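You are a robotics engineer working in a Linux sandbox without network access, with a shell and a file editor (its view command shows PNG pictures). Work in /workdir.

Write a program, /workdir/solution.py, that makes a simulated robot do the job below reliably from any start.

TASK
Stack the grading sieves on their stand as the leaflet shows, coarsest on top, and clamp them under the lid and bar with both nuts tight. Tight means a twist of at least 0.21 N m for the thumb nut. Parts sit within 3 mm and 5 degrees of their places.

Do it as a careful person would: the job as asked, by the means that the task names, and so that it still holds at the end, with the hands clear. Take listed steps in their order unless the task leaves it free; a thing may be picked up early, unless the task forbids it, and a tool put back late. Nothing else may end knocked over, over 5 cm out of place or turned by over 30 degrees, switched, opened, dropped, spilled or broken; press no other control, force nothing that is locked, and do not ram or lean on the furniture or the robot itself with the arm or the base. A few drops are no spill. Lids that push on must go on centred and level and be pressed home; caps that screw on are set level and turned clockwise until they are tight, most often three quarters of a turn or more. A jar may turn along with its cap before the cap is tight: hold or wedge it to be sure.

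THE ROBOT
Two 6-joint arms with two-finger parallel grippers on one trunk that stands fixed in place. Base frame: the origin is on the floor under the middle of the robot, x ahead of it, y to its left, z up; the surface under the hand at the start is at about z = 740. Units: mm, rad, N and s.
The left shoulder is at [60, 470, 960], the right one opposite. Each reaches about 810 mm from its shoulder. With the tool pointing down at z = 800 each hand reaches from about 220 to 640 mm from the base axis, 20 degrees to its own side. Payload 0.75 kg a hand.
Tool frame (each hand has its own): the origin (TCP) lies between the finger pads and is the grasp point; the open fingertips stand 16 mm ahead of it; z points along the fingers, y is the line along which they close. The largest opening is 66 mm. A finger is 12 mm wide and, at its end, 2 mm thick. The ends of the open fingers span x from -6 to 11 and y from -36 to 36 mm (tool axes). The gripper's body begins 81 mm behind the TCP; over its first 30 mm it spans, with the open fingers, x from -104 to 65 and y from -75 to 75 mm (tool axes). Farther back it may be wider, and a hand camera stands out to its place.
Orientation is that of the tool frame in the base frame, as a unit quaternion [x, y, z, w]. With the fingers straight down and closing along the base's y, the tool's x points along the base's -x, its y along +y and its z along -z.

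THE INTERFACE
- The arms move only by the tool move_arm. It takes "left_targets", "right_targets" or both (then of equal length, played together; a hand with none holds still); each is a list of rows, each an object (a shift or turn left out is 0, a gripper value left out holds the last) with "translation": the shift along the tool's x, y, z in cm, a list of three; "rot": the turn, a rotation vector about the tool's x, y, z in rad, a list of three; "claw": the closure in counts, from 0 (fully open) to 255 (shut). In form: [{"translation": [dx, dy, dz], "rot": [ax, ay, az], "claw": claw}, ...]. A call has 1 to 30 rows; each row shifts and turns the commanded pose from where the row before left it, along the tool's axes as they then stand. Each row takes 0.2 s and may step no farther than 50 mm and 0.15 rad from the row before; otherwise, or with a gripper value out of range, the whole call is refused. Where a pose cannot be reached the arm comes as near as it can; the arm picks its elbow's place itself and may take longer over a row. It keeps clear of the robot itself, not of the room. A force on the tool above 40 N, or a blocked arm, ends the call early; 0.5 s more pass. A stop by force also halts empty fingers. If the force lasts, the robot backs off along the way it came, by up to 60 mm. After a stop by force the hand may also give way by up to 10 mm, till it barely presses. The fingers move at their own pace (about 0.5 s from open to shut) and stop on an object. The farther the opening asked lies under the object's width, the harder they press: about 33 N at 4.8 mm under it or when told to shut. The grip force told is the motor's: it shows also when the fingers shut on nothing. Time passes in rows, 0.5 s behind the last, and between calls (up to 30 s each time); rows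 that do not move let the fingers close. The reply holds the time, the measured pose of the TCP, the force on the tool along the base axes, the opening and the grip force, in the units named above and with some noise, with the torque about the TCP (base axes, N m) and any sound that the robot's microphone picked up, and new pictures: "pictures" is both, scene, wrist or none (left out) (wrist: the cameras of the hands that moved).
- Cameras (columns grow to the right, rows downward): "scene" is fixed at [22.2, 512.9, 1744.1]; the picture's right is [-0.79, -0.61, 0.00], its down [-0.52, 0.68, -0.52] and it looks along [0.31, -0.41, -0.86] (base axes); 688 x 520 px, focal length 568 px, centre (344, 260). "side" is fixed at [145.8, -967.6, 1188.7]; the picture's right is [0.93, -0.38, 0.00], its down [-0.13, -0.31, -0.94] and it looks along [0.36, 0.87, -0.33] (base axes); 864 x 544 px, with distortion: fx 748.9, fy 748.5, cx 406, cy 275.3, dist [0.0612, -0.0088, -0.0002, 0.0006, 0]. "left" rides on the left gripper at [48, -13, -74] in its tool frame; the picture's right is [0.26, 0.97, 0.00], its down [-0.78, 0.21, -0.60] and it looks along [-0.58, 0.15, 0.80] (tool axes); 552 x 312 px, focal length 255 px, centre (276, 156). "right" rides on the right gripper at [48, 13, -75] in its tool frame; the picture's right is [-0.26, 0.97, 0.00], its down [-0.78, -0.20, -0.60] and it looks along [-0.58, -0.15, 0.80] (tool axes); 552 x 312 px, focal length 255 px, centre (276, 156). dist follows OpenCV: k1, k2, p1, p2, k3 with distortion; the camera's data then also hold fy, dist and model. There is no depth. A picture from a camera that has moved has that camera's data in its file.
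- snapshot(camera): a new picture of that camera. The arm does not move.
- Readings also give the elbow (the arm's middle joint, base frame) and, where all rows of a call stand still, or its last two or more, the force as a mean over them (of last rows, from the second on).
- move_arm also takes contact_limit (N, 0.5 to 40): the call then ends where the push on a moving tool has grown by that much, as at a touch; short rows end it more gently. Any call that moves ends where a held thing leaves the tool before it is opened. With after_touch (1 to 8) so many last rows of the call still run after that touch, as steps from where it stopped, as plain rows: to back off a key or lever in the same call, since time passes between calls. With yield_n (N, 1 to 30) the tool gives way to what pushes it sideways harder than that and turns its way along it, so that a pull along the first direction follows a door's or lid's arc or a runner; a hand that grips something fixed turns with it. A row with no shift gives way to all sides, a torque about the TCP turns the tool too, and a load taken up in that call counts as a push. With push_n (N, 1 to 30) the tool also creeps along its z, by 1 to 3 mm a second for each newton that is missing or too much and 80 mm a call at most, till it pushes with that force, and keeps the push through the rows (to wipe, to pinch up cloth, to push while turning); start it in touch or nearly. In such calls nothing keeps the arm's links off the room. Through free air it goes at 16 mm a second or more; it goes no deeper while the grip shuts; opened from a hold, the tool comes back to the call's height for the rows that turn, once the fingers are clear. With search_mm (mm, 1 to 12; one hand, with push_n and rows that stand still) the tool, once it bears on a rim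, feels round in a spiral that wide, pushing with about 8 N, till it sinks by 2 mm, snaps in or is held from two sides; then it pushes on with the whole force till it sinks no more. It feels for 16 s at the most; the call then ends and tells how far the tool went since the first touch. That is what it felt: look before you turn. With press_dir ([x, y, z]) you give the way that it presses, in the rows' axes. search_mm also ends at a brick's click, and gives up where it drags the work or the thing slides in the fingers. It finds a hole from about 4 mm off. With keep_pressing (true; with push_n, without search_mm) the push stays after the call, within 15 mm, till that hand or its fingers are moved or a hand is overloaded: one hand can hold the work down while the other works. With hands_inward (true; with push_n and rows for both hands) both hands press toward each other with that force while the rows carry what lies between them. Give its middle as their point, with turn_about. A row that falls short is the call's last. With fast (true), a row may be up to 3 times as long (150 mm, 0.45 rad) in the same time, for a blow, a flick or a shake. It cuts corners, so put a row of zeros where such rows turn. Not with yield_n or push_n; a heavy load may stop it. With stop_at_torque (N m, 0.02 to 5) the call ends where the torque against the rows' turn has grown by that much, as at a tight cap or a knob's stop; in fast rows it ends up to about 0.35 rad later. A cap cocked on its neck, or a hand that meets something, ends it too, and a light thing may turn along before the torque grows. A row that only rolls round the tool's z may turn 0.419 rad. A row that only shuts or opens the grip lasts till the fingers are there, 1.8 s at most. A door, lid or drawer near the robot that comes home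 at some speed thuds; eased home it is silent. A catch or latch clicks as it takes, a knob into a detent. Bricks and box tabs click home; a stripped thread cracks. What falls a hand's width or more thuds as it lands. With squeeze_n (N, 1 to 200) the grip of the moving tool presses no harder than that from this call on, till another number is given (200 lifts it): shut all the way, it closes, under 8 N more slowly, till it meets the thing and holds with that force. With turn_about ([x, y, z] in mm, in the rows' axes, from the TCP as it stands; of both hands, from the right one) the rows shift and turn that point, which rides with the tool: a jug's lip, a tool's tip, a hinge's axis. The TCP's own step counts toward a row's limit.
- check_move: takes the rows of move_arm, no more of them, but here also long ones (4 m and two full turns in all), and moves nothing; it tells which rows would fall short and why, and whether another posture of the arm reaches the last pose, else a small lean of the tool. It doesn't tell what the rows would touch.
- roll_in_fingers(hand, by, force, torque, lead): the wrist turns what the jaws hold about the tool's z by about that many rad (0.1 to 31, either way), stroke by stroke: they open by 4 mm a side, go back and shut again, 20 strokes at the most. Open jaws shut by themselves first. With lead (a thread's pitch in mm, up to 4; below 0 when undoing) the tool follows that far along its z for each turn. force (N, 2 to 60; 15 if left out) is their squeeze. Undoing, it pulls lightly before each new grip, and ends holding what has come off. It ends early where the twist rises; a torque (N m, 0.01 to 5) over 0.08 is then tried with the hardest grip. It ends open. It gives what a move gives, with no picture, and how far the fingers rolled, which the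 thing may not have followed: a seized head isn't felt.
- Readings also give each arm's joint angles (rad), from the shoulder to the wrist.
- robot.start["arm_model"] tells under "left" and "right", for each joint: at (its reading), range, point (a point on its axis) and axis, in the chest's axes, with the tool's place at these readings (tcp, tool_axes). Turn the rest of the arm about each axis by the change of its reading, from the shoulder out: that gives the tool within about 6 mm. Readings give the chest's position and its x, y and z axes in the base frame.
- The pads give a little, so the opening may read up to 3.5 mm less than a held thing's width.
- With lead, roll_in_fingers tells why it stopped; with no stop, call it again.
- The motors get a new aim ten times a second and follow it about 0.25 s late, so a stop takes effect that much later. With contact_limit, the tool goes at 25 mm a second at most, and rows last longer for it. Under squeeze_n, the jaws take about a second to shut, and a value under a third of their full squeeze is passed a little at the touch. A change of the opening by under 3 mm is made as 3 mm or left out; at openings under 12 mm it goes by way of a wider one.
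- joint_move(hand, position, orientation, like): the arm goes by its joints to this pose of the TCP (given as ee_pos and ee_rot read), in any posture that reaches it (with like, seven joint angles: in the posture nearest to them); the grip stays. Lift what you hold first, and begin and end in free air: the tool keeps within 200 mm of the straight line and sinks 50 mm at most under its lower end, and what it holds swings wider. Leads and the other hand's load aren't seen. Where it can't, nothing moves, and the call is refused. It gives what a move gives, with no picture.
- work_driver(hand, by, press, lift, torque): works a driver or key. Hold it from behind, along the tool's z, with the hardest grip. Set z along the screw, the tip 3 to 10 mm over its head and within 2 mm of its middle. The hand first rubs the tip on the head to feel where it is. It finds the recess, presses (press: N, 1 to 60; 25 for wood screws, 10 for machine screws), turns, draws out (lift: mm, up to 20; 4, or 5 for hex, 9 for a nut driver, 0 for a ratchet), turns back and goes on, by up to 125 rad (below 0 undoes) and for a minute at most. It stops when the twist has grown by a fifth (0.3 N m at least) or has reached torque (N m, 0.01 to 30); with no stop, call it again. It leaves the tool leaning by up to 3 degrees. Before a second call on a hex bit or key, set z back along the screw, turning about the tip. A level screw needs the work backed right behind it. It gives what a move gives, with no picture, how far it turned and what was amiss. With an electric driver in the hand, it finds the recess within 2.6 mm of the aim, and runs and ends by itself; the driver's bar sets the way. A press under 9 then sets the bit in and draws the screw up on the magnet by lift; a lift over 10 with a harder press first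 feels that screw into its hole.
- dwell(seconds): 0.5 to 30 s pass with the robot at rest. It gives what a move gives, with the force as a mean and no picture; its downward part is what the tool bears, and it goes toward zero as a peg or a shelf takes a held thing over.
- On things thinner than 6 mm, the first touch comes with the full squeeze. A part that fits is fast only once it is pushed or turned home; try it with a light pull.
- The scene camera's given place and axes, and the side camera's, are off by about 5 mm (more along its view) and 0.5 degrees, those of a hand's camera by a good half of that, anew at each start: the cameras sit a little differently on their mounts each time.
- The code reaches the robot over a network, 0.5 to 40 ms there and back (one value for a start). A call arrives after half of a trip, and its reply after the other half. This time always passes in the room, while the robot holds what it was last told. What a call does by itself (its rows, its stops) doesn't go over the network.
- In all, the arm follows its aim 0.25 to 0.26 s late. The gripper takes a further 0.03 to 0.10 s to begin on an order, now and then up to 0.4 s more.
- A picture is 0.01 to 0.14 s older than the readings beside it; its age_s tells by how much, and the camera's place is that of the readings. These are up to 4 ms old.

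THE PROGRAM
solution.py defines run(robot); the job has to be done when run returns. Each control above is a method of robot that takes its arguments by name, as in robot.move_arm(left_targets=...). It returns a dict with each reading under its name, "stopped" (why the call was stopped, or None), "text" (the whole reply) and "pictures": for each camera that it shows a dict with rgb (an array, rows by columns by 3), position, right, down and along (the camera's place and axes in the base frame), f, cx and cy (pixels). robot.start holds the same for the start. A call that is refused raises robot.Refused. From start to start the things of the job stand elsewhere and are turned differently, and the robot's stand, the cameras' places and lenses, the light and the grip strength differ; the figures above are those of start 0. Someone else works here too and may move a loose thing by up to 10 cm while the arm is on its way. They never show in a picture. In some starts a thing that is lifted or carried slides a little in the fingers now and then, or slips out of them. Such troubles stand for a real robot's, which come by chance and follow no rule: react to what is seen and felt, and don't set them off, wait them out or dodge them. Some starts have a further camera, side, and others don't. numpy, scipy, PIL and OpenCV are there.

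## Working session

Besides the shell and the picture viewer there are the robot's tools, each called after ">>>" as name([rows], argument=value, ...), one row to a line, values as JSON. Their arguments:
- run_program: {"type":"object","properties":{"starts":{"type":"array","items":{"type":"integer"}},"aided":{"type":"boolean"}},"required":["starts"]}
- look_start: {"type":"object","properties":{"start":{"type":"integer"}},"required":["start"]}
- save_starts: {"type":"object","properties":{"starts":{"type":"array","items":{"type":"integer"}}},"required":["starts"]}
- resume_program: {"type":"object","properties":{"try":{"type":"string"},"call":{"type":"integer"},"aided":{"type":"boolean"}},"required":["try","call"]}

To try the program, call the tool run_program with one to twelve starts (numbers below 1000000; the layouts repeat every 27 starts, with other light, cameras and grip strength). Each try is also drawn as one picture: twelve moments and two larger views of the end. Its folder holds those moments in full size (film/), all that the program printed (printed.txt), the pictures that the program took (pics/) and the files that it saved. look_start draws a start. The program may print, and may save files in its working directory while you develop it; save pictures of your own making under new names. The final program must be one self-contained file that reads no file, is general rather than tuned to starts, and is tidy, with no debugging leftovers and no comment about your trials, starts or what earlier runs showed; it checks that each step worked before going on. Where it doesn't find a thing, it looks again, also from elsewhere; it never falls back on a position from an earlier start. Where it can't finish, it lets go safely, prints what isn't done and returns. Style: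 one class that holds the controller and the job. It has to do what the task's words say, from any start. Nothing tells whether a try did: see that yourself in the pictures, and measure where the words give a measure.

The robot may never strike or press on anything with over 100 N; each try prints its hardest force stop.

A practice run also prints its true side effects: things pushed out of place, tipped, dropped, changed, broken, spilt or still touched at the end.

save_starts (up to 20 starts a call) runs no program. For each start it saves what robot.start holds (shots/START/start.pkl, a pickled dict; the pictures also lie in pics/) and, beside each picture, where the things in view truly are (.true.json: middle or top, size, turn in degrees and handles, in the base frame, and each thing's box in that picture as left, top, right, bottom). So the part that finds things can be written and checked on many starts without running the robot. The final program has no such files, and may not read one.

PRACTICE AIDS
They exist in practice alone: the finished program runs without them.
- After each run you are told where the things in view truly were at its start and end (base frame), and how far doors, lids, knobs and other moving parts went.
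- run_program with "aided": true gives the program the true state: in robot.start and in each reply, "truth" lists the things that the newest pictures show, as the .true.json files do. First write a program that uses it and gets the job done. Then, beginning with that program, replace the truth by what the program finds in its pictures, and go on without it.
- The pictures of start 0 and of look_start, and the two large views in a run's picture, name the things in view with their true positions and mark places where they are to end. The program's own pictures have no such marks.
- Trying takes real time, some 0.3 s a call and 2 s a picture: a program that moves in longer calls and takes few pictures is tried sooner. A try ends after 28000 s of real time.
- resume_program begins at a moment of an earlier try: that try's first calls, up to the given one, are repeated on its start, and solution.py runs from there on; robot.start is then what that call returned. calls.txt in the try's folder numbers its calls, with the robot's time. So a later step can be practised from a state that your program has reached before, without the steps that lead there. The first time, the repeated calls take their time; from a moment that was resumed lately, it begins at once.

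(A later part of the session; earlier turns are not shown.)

>>> run_program(starts=[13,14,15,16,17,18,19,20,21,22], aided=true)

```text
start 13: the program ran to its end; ended at 1154 s after 624 calls; force stops 0; side effects: none; picture: runs/022_start13/film.png
truly, at the start (base frame, mm): sieve stand middle [482.0, 40.0, 854.0], turned -90.0 degrees; catch pan middle [424.0, -204.0, 762.0], turned -94.0 degrees; grading sieve middle [357.0, 465.0, 762.0], turned 100.0 degrees; grading sieve middle [414.0, -340.0, 762.0], turned -94.0 degrees; grading sieve middle [598.0, 459.0, 762.0], turned -152.0 degrees; grading sieve middle [567.0, -158.0, 762.0], turned 145.0 degrees; grading sieve middle [339.0, 94.0, 754.0], turned 98.0 degrees; grading sieve middle [552.0, 260.0, 762.0], turned -94.0 degrees; sieve lid middle [565.0, -319.0, 760.0], turned 49.0 degrees; clamp bar middle [319.0, -264.0, 760.0], turned -94.0 degrees; thumb nut middle [302.0, 331.0, 756.0], turned 147.0 degrees; thumb nut middle [344.0, -67.0, 748.0], turned -85.0 degrees; parts board middle [454.0, -275.0, 747.0], turned -94.0 degrees; parts board middle [456.0, 334.0, 744.0], turned -94.0 degrees
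truly, at the end (base frame, mm): sieve stand middle [403.0, 24.0, 854.0], turned -115.0 degrees; catch pan middle [403.0, 24.0, 774.0], turned -33.0 degrees; grading sieve middle [403.0, 24.0, 796.0], turned -24.0 degrees; grading sieve middle [403.0, 25.0, 818.0], turned -33.0 degrees; grading sieve middle [402.0, 25.0, 840.0], turned 80.0 degrees; grading sieve middle [402.0, 24.0, 862.0], turned 158.0 degrees; grading sieve middle [402.0, 24.0, 884.0], turned -17.0 degrees; grading sieve middle [401.0, 24.0, 906.0], turned -114.0 degrees; sieve lid middle [401.0, 24.0, 927.0], turned 115.0 degrees; clamp bar middle [403.0, 25.0, 946.0], turned -115.0 degrees; thumb nut middle [433.0, 90.0, 959.0], turned 65.0 degrees; thumb nut middle [372.0, -41.0, 959.0], turned -86.0 degrees; parts board middle [456.0, 334.0, 744.0], turned -94.0 degrees; parts board middle [454.0, -275.0, 747.0], turned -94.0 degrees
The sieves are stacked and clamped.
real 1985 s cpu 73 s

start 14: the program ran to its end; ended at 1053 s after 606 calls; force stops 0; side effects: none; picture: runs/022_start14/film.png
truly, at the start (base frame, mm): sieve stand middle [583.0, 140.0, 854.0], turned -99.0 degrees; catch pan middle [460.0, -71.0, 762.0], turned -89.0 degrees; grading sieve middle [397.0, 578.0, 762.0], turned -126.0 degrees; grading sieve middle [524.0, -269.0, 762.0], turned 78.0 degrees; grading sieve middle [672.0, 594.0, 762.0], turned -141.0 degrees; grading sieve middle [595.0, -69.0, 762.0], turned -89.0 degrees; grading sieve middle [471.0, 356.0, 762.0], turned 144.0 degrees; grading sieve middle [616.0, 393.0, 762.0], turned -89.0 degrees; sieve lid middle [676.0, -220.0, 759.0], turned 56.0 degrees; clamp bar middle [361.0, -140.0, 760.0], turned -89.0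 degrees; thumb nut middle [448.0, 159.0, 748.0], turned 109.0 degrees; thumb nut middle [352.0, 195.0, 748.0], turned 133.0 degrees; parts board middle [496.0, -138.0, 747.0], turned -89.0 degrees
truly, at the end (base frame, mm): sieve stand middle [449.0, 229.0, 854.0], turned 174.0 degrees; catch pan middle [449.0, 229.0, 774.0], turned -152.0 degrees; grading sieve middle [449.0, 229.0, 796.0], turned -140.0 degrees; grading sieve middle [448.0, 229.0, 818.0], turned -47.0 degrees; grading sieve middle [448.0, 230.0, 840.0], turned -87.0 degrees; grading sieve middle [447.0, 230.0, 862.0], turned 1.0 degrees; grading sieve middle [448.0, 230.0, 884.0], turned -49.0 degrees; grading sieve middle [448.0, 230.0, 906.0], turned -134.0 degrees; sieve lid middle [449.0, 231.0, 927.0], turned 50.0 degrees; clamp bar middle [449.0, 230.0, 946.0], turned -6.0 degrees; thumb nut middle [521.0, 221.0, 964.0], turned 66.0 degrees; thumb nut middle [436.0, 447.0, 756.0], turned -167.0 degrees; parts board middle [515.0, 460.0, 744.0], turned -89.0 degrees; parts board middle [496.0, -138.0, 747.0], turned -89.0 degrees
Setback: the first nut was not at its place
Setback: the first nut is not on its stud
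Setback: the first nut is not on its stud
Setback: the first nut is not on its stud
Setback: the first nut is not on its stud
Setback: the first nut is not on its stud
Not done: the second nut is not in place; the first nut is not tight; the second nut is not tight
real 1608 s cpu 84 s

start 15: the program ran to its end; ended at 1283 s after 752 calls; force stops 0; side effects: none; picture: runs/022_start15/film.png
truly, at the start (base frame, mm): sieve stand middle [510.0, 100.0, 854.0], turned -21.0 degrees; catch pan middle [406.0, -99.0, 762.0], turned -90.0 degrees; grading sieve middle [425.0, 535.0, 762.0], turned -89.0 degrees; grading sieve middle [431.0, -288.0, 762.0], turned -93.0 degrees; grading sieve middle [590.0, 610.0, 761.0], turned -40.0 degrees; grading sieve middle [541.0, -98.0, 762.0], turned -90.0 degrees; grading sieve middle [410.0, 299.0, 762.0], turned -96.0 degrees; grading sieve middle [615.0, 432.0, 762.0], turned 93.0 degrees; sieve lid middle [572.0, -301.0, 760.0], turned 2.0 degrees; clamp bar middle [307.0, -168.0, 760.0], turned -90.0 degrees; thumb nut middle [298.0, 534.0, 756.0], turned -44.0 degrees; thumb nut middle [348.0, 202.0, 748.0], turned 18.0 degrees; parts board middle [442.0, -167.0, 747.0], turned -90.0 degrees
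truly, at the end (base frame, mm): sieve stand middle [384.0, 111.0, 854.0], turned 3.0 degrees; catch pan middle [385.0, 111.0, 774.0], turned -146.0 degrees; grading sieve middle [385.0, 111.0, 796.0], turned -98.0 degrees; grading sieve middle [384.0, 111.0, 818.0], turned 79.0 degrees; grading sieve middle [384.0, 111.0, 840.0], turned -47.0 degrees; grading sieve middle [384.0, 110.0, 862.0], turned 32.0 degrees; grading sieve middle [384.0, 110.0, 884.0], turned 107.0 degrees; grading sieve middle [384.0, 109.0, 906.0], turned 56.0 degrees; sieve lid middle [384.0, 109.0, 927.0], turned 99.0 degrees; clamp bar middle [384.0, 110.0, 946.0], turned 3.0 degrees; thumb nut middle [456.0, 115.0, 959.0], turned 178.0 degrees; thumb nut middle [312.0, 106.0, 959.0], turned 176.0 degrees; parts board middle [464.0, 444.0, 744.0], turned -89.0 degrees; parts board middle [442.0, -167.0, 747.0], turned -90.0 degrees
The sieves are stacked and clamped.
real 1950 s cpu 81 s

start 16: the program ran to its end; ended at 923 s after 564 calls; force stops 0; side effects: none; picture: runs/022_start16/film.png
truly, at the start (base frame, mm): sieve stand middle [527.0, 204.0, 854.0], turned -115.0 degrees; catch pan middle [349.0, 181.0, 754.0], turned 12.0 degrees; grading sieve middle [411.0, 661.0, 762.0], turned 88.0 degrees; grading sieve middle [416.0, -266.0, 762.0], turned 36.0 degrees; grading sieve middle [569.0, 644.0, 762.0], turned 7.0 degrees; grading sieve middle [565.0, -50.0, 762.0], turned -93.0 degrees; grading sieve middle [428.0, 390.0, 762.0], turned 81.0 degrees; grading sieve middle [564.0, 425.0, 762.0], turned 94.0 degrees; sieve lid middle [580.0, -204.0, 760.0], turned -11.0 degrees; clamp bar middle [327.0, -107.0, 760.0], turned -93.0 degrees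; thumb nut middle [381.0, 274.0, 748.0], turned -11.0 degrees; thumb nut middle [303.0, 631.0, 756.0], turned -73.0 degrees; parts board middle [462.0, -113.0, 747.0], turned -93.0 degrees
truly, at the end (base frame, mm): sieve stand middle [485.0, 220.0, 854.0], turned -151.0 degrees; catch pan middle [485.0, 220.0, 774.0], turned -110.0 degrees; grading sieve middle [486.0, 220.0, 796.0], turned -58.0 degrees; grading sieve middle [486.0, 219.0, 818.0], turned 153.0 degrees; grading sieve middle [486.0, 219.0, 840.0], turned -138.0 degrees; grading sieve middle [486.0, 218.0, 862.0], turned -106.0 degrees; grading sieve middle [487.0, 218.0, 884.0], turned -62.0 degrees; grading sieve middle [487.0, 217.0, 906.0], turned -53.0 degrees; sieve lid middle [487.0, 217.0, 927.0], turned 111.0 degrees; clamp bar middle [467.0, 240.0, 935.0], turned 51.0 degrees; thumb nut middle [381.0, 274.0, 748.0], turned -11.0 degrees; thumb nut middle [448.0, 298.0, 748.0], turned -96.0 degrees; parts board middle [466.0, 518.0, 744.0], turned -90.0 degrees; parts board middle [462.0, -113.0, 747.0], turned -93.0 degrees
Setback: the pan was not at its place
Setback: the first nut is not on its stud
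Setback: the first nut is not on its stud
Setback: the first nut is not on its stud
Setback: the first nut is not on its stud
Setback: the first nut is not on its stud
Not done: the second nut is not in place; the first nut is not tight; the second nut is not tight
real 1342 s cpu 82 s

start 17: the program ran to its end; ended at 938 s after 533 calls; force stops 0; side effects: none; picture: runs/022_start17/film.png
truly, at the start (base frame, mm): sieve stand middle [517.0, 30.0, 854.0], turned -173.0 degrees; catch pan middle [330.0, -12.0, 754.0], turned -122.0 degrees; grading sieve middle [377.0, 511.0, 762.0], turned 6.0 degrees; grading sieve middle [421.0, -296.0, 762.0], turned -91.0 degrees; grading sieve middle [517.0, 519.0, 762.0], turned 26.0 degrees; grading sieve middle [539.0, -142.0, 762.0], turned -57.0 degrees; grading sieve middle [316.0, 308.0, 762.0], turned 84.0 degrees; grading sieve middle [519.0, 313.0, 762.0], turned -119.0 degrees; sieve lid middle [599.0, -345.0, 760.0], turned 126.0 degrees; clamp bar middle [323.0, -226.0, 760.0], turned -91.0 degrees; thumb nut middle [269.0, 153.0, 748.0], turned -119.0 degrees; thumb nut middle [329.0, 167.0, 748.0], turned -130.0 degrees; parts board middle [458.0, -229.0, 747.0], turned -91.0 degrees
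truly, at the end (base frame, mm): sieve stand middle [386.0, 53.0, 854.0], turned 103.0 degrees; catch pan middle [386.0, 53.0, 774.0], turned -107.0 degrees; grading sieve middle [387.0, 54.0, 796.0], turned -81.0 degrees; grading sieve middle [387.0, 54.0, 818.0], turned 26.0 degrees; grading sieve middle [388.0, 54.0, 840.0], turned -62.0 degrees; grading sieve middle [388.0, 54.0, 862.0], turned 1.0 degrees; grading sieve middle [389.0, 54.0, 884.0], turned 12.0 degrees; grading sieve middle [389.0, 54.0, 906.0], turned 170.0 degrees; sieve lid middle [390.0, 54.0, 927.0], turned -129.0 degrees; clamp bar middle [387.0, 54.0, 946.0], turned -77.0 degrees; thumb nut middle [269.0, 153.0, 748.0], turned -119.0 degrees; thumb nut middle [370.0, 123.0, 959.0], turned 103.0 degrees; parts board middle [450.0, 380.0, 744.0], turned -89.0 degrees; parts board middle [458.0, -229.0, 747.0], turned -91.0 degrees
Setback: there is no way to move the second nut
Setback: there is no way to move the second nut
Setback: there is no way to move the second nut
Setback: there is no way to move the second nut
Setback: there is no way to move the second nut
Not done: the second nut is not in place; the second nut is not tight
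real 1512 s cpu 67 s

start 18: the program ran to its end; ended at 1531 s after 926 calls; force stops 0; side effects: none; picture: runs/022_start18/film.png
truly, at the start (base frame, mm): sieve stand middle [544.0, 173.0, 854.0], turned 3.0 degrees; catch pan middle [370.0, 66.0, 754.0], turned -101.0 degrees; grading sieve middle [469.0, 564.0, 762.0], turned -88.0 degrees; grading sieve middle [453.0, -295.0, 762.0], turned 26.0 degrees; grading sieve middle [618.0, 666.0, 761.0], turned -148.0 degrees; grading sieve middle [603.0, -60.0, 762.0], turned 71.0 degrees; grading sieve middle [380.0, 425.0, 762.0], turned 59.0 degrees; grading sieve middle [608.0, 432.0, 762.0], turned -88.0 degrees; sieve lid middle [602.0, -272.0, 760.0], turned -63.0 degrees; clamp bar middle [362.0, -153.0, 760.0], turned -91.0 degrees; thumb nut middle [366.0, 262.0, 748.0], turned 88.0 degrees; thumb nut middle [389.0, 202.0, 748.0], turned -10.0 degrees; parts board middle [506.0, 497.0, 744.0], turned -88.0 degrees; parts board middle [497.0, -154.0, 747.0], turned -91.0 degrees
truly, at the end (base frame, mm): sieve stand middle [400.0, 212.0, 854.0], turned -45.0 degrees; catch pan middle [400.0, 211.0, 774.0], turned 5.0 degrees; grading sieve middle [400.0, 211.0, 796.0], turned -142.0 degrees; grading sieve middle [400.0, 211.0, 818.0], turned -80.0 degrees; grading sieve middle [400.0, 211.0, 840.0], turned -126.0 degrees; grading sieve middle [400.0, 211.0, 862.0], turned 99.0 degrees; grading sieve middle [400.0, 211.0, 884.0], turned 8.0 degrees; grading sieve middle [399.0, 211.0, 906.0], turned -175.0 degrees; sieve lid middle [399.0, 211.0, 927.0], turned 88.0 degrees; clamp bar middle [401.0, 212.0, 946.0], turned -45.0 degrees; thumb nut middle [451.0,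 161.0, 959.0], turned 108.0 degrees; thumb nut middle [348.0, 262.0, 959.0], turned -37.0 degrees; parts board middle [505.0, 497.0, 744.0], turned -88.0 degrees; parts board middle [497.0, -155.0, 747.0], turned -90.0 degrees
Setback: the left arm met something on its way
Setback: the pan does not go into its seat
Setback: the bar does not go over the stud
Setback: the first nut was not at its place
Setback: the second nut is not on its stud
Setback: the second nut is not on its stud
Setback: the second nut is not on its stud
Setback: the second nut is not on its stud
Setback: the second nut is not on its stud
Not done: the second nut is not tight
real 2206 s cpu 101 s

start 19: the program ran to its end; ended at 1128 s after 639 calls; force stops 0; side effects: none; picture: runs/022_start19/film.png
truly, at the start (base frame, mm): sieve stand middle [536.0, 28.0, 854.0], turned -34.0 degrees; catch pan middle [468.0, -208.0, 762.0], turned -87.0 degrees; grading sieve middle [398.0, 455.0, 762.0], turned -57.0 degrees; grading sieve middle [475.0, -344.0, 762.0], turned -87.0 degrees; grading sieve middle [545.0, 399.0, 762.0], turned 69.0 degrees; grading sieve middle [604.0, -167.0, 762.0], turned -24.0 degrees; grading sieve middle [472.0, 246.0, 762.0], turned -87.0 degrees; grading sieve middle [607.0, 254.0, 762.0], turned -87.0 degrees; sieve lid middle [667.0, -420.0, 760.0], turned 85.0 degrees; clamp bar middle [372.0, -281.0, 760.0], turned -87.0 degrees; thumb nut middle [665.0, 346.0, 756.0], turned -140.0 degrees; thumb nut middle [366.0, 79.0, 748.0], turned 62.0 degrees; parts board middle [507.0, -274.0, 747.0], turned -87.0 degrees
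truly, at the end (base frame, mm): sieve stand middle [417.0, 0.0, 854.0], turned -78.0 degrees; catch pan middle [417.0, 0.0, 774.0], turned -19.0 degrees; grading sieve middle [418.0, 0.0, 796.0], turned -144.0 degrees; grading sieve middle [418.0, -1.0, 818.0], turned 27.0 degrees; grading sieve middle [417.0, -1.0, 840.0], turned -24.0 degrees; grading sieve middle [417.0, -1.0, 862.0], turned -4.0 degrees; grading sieve middle [416.0, 0.0, 884.0], turned 180.0 degrees; grading sieve middle [416.0, 0.0, 906.0], turned -86.0 degrees; sieve lid middle [415.0, 0.0, 927.0], turned -175.0 degrees; clamp bar middle [417.0, 1.0, 946.0], turned -78.0 degrees; thumb nut middle [401.0, 71.0, 959.0], turned 15.0 degrees; thumb nut middle [432.0, -70.0, 959.0], turned 146.0 degrees; parts board middle [503.0, 318.0, 744.0], turned -87.0 degrees; parts board middle [507.0, -273.0, 747.0], turned -87.0 degrees
The sieves are stacked and clamped.
real 1847 s cpu 71 s

start 20: the program ran to its end; ended at 1140 s after 642 calls; force stops 0; side effects: none; picture: runs/022_start20/film.png
truly, at the start (base frame, mm): sieve stand middle [519.0, -6.0, 854.0], turned -80.0 degrees; catch pan middle [412.0, -231.0, 762.0], turned -88.0 degrees; grading sieve middle [301.0, 409.0, 762.0], turned 62.0 degrees; grading sieve middle [352.0, -30.0, 754.0], turned 34.0 degrees; grading sieve middle [555.0, 434.0, 762.0], turned -81.0 degrees; grading sieve middle [547.0, -226.0, 762.0], turned -88.0 degrees; grading sieve middle [403.0, 272.0, 762.0], turned -90.0 degrees; grading sieve middle [538.0, 271.0, 762.0], turned -90.0 degrees; sieve lid middle [504.0, -413.0, 760.0], turned -90.0 degrees; clamp bar middle [314.0, -302.0, 760.0], turned -88.0 degrees; thumb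 nut middle [397.0, 98.0, 748.0], turned -85.0 degrees; thumb nut middle [454.0, 406.0, 756.0], turned 100.0 degrees; parts board middle [438.0, 340.0, 744.0], turned -90.0 degrees; parts board middle [449.0, -297.0, 747.0], turned -88.0 degrees
truly, at the end (base frame, mm): sieve stand middle [412.0, -8.0, 854.0], turned -87.0 degrees; catch pan middle [412.0, -7.0, 774.0], turned -4.0 degrees; grading sieve middle [412.0, -7.0, 796.0], turned -35.0 degrees; grading sieve middle [412.0, -7.0, 818.0], turned 118.0 degrees; grading sieve middle [412.0, -8.0, 840.0], turned -179.0 degrees; grading sieve middle [412.0, -8.0, 862.0], turned 1.0 degrees; grading sieve middle [412.0, -8.0, 884.0], turned 170.0 degrees; grading sieve middle [412.0, -9.0, 906.0], turned 140.0 degrees; sieve lid middle [412.0, -9.0, 927.0], turned -42.0 degrees; clamp bar middle [413.0, -9.0, 946.0], turned -87.0 degrees; thumb nut middle [416.0, -80.0, 959.0], turned -129.0 degrees; thumb nut middle [408.0, 64.0, 959.0], turned 9.0 degrees; parts board middle [438.0, 340.0, 744.0], turned -90.0 degrees; parts board middle [449.0, -297.0, 747.0], turned -88.0 degrees
The sieves are stacked and clamped.
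real 1885 s cpu 73 s

start 21: the program ran to its end; ended at 1120 s after 627 calls; force stops 0; side effects: none; picture: runs/022_start21/film.png
truly, at the start (base frame, mm): sieve stand middle [538.0, 1.0, 854.0], turned -85.0 degrees; catch pan middle [359.0, -64.0, 754.0], turned 8.0 degrees; grading sieve middle [409.0, 411.0, 762.0], turned -89.0 degrees; grading sieve middle [432.0, -396.0, 762.0], turned 75.0 degrees; grading sieve middle [574.0, 424.0, 762.0], turned 131.0 degrees; grading sieve middle [554.0, -231.0, 762.0], turned -86.0 degrees; grading sieve middle [413.0, 275.0, 762.0], turned -89.0 degrees; grading sieve middle [548.0, 279.0, 762.0], turned -89.0 degrees; sieve lid middle [562.0, -367.0, 760.0], turned -86.0 degrees; clamp bar middle [324.0, -314.0, 760.0], turned -86.0 degrees; thumb nut middle [294.0, 342.0, 756.0], turned 44.0 degrees; thumb nut middle [363.0, 48.0, 748.0], turned 126.0 degrees; parts board middle [458.0, -305.0, 747.0], turned -86.0 degrees; parts board middle [446.0, 344.0, 744.0], turned -89.0 degrees; leaflet middle [749.0, -26.0, 873.0], turned -89.0 degrees
truly, at the end (base frame, mm): sieve stand middle [410.0, 3.0, 854.0], turned -90.0 degrees; catch pan middle [410.0, 3.0, 774.0], turned 69.0 degrees; grading sieve middle [410.0, 3.0, 796.0], turned 142.0 degrees; grading sieve middle [410.0, 3.0, 818.0], turned 147.0 degrees; grading sieve middle [411.0, 4.0, 840.0], turned 31.0 degrees; grading sieve middle [411.0, 4.0, 862.0], turned -5.0 degrees; grading sieve middle [412.0, 4.0, 884.0], turned 167.0 degrees; grading sieve middle [412.0, 4.0, 906.0], turned 139.0 degrees; sieve lid middle [412.0, 4.0, 927.0], turned 3.0 degrees; clamp bar middle [409.0, 2.0, 946.0], turned -90.0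 degrees; thumb nut middle [410.0, 75.0, 959.0], turned -13.0 degrees; thumb nut middle [410.0, -69.0, 959.0], turned 52.0 degrees; parts board middle [446.0, 344.0, 744.0], turned -89.0 degrees; parts board middle [458.0, -305.0, 747.0], turned -86.0 degrees
The sieves are stacked and clamped.
real 1905 s cpu 76 s

start 22: the program ran to its end; ended at 1177 s after 659 calls; force stops 0; side effects: none; picture: runs/022_start22/film.png
truly, at the start (base frame, mm): sieve stand middle [537.0, 14.0, 854.0], turned -106.0 degrees; catch pan middle [355.0, -64.0, 754.0], turned 179.0 degrees; grading sieve middle [393.0, 494.0, 762.0], turned 82.0 degrees; grading sieve middle [441.0, -413.0, 762.0], turned 45.0 degrees; grading sieve middle [582.0, 456.0, 762.0], turned -134.0 degrees; grading sieve middle [536.0, -241.0, 762.0], turned 159.0 degrees; grading sieve middle [405.0, 271.0, 762.0], turned -90.0 degrees; grading sieve middle [548.0, 277.0, 762.0], turned -81.0 degrees; sieve lid middle [582.0, -467.0, 759.0], turned 80.0 degrees; clamp bar middle [313.0, -308.0, 760.0], turned -89.0 degrees; thumb nut middle [314.0, 252.0, 756.0], turned -91.0 degrees; thumb nut middle [390.0, 26.0, 748.0], turned 59.0 degrees; parts board middle [448.0, -305.0, 747.0], turned -89.0 degrees; parts board middle [440.0, 339.0, 744.0], turned -90.0 degrees
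truly, at the end (base frame, mm): sieve stand middle [406.0, 18.0, 854.0], turned -107.0 degrees; catch pan middle [406.0, 19.0, 774.0], turned -145.0 degrees; grading sieve middle [406.0, 19.0, 796.0], turned -34.0 degrees; grading sieve middle [407.0, 18.0, 818.0], turned 132.0 degrees; grading sieve middle [407.0, 18.0, 840.0], turned 103.0 degrees; grading sieve middle [408.0, 18.0, 862.0], turned -130.0 degrees; grading sieve middle [408.0, 18.0, 884.0], turned 149.0 degrees; grading sieve middle [409.0, 18.0, 906.0], turned 130.0 degrees; sieve lid middle [409.0, 18.0, 927.0], turned 152.0 degrees; clamp bar middle [405.0, 17.0, 946.0], turned -107.0 degrees; thumb nut middle [427.0, 87.0, 959.0], turned 103.0 degrees; thumb nut middle [385.0, -51.0, 959.0], turned 164.0 degrees; parts board middle [440.0, 339.0, 744.0], turned -90.0 degrees; parts board middle [448.0, -305.0, 747.0], turned -89.0 degrees
The sieves are stacked and clamped.
real 1909 s cpu 81 s
```

```bash
cd /workdir && ls && wc -l src/*.py job.py && cat solution.py && ls runs | tail -30
```

```text
__pycache__
build.py
cal9.pkl
cal9b.pkl
dev.py
ed.py
exp_survey.py
fake.py
film.py
fit0.py
job.py
off.py
p1.py
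p2.py
p3.py
p4.py
p5.py
p6.py
p7.py
pics
rec.py
rel.py
runs
shots
solution.py
src
start0
sv.py
t1.py
t10.py
t11.py
t12.py
t13.py
t14.py
t15.py
t16.py
t17.py
t18.py
t2.py
t21.py
t22.py
t23.py
t24.py
t25.py
t26.py
t27.py
t28.py
t29.py
t3.py
t30.py
t31.py
t32.py
t4.py
t5.py
t6.py
t7.py
t8.py
t9.py
tools.py
tr.sh
v
vt.py
   127 src/a_kin.py
   254 src/b_shapes.py
   195 src/c_motion.py
   340 src/d_vision.py
   168 src/e_plan.py
   194 src/f_handle.py
   159 src/g_stand.py
   323 src/h_job.py
  1760 job.py
  3520 total
import sys; sys.path.insert(0,'/workdir')
import rec
def run(robot): rec.run(robot)
014_start35
014_start36
014_start37
014_start39
015_start0
016_start0
017_start0
018_start0
019_start0
020_start0
021_start1
021_start10
021_start11
021_start2
021_start3
021_start4
021_start5
021_start6
021_start7
021_start8
022_start13
022_start14
022_start15
022_start16
022_start17
022_start18
022_start19
022_start20
022_start21
022_start22
```

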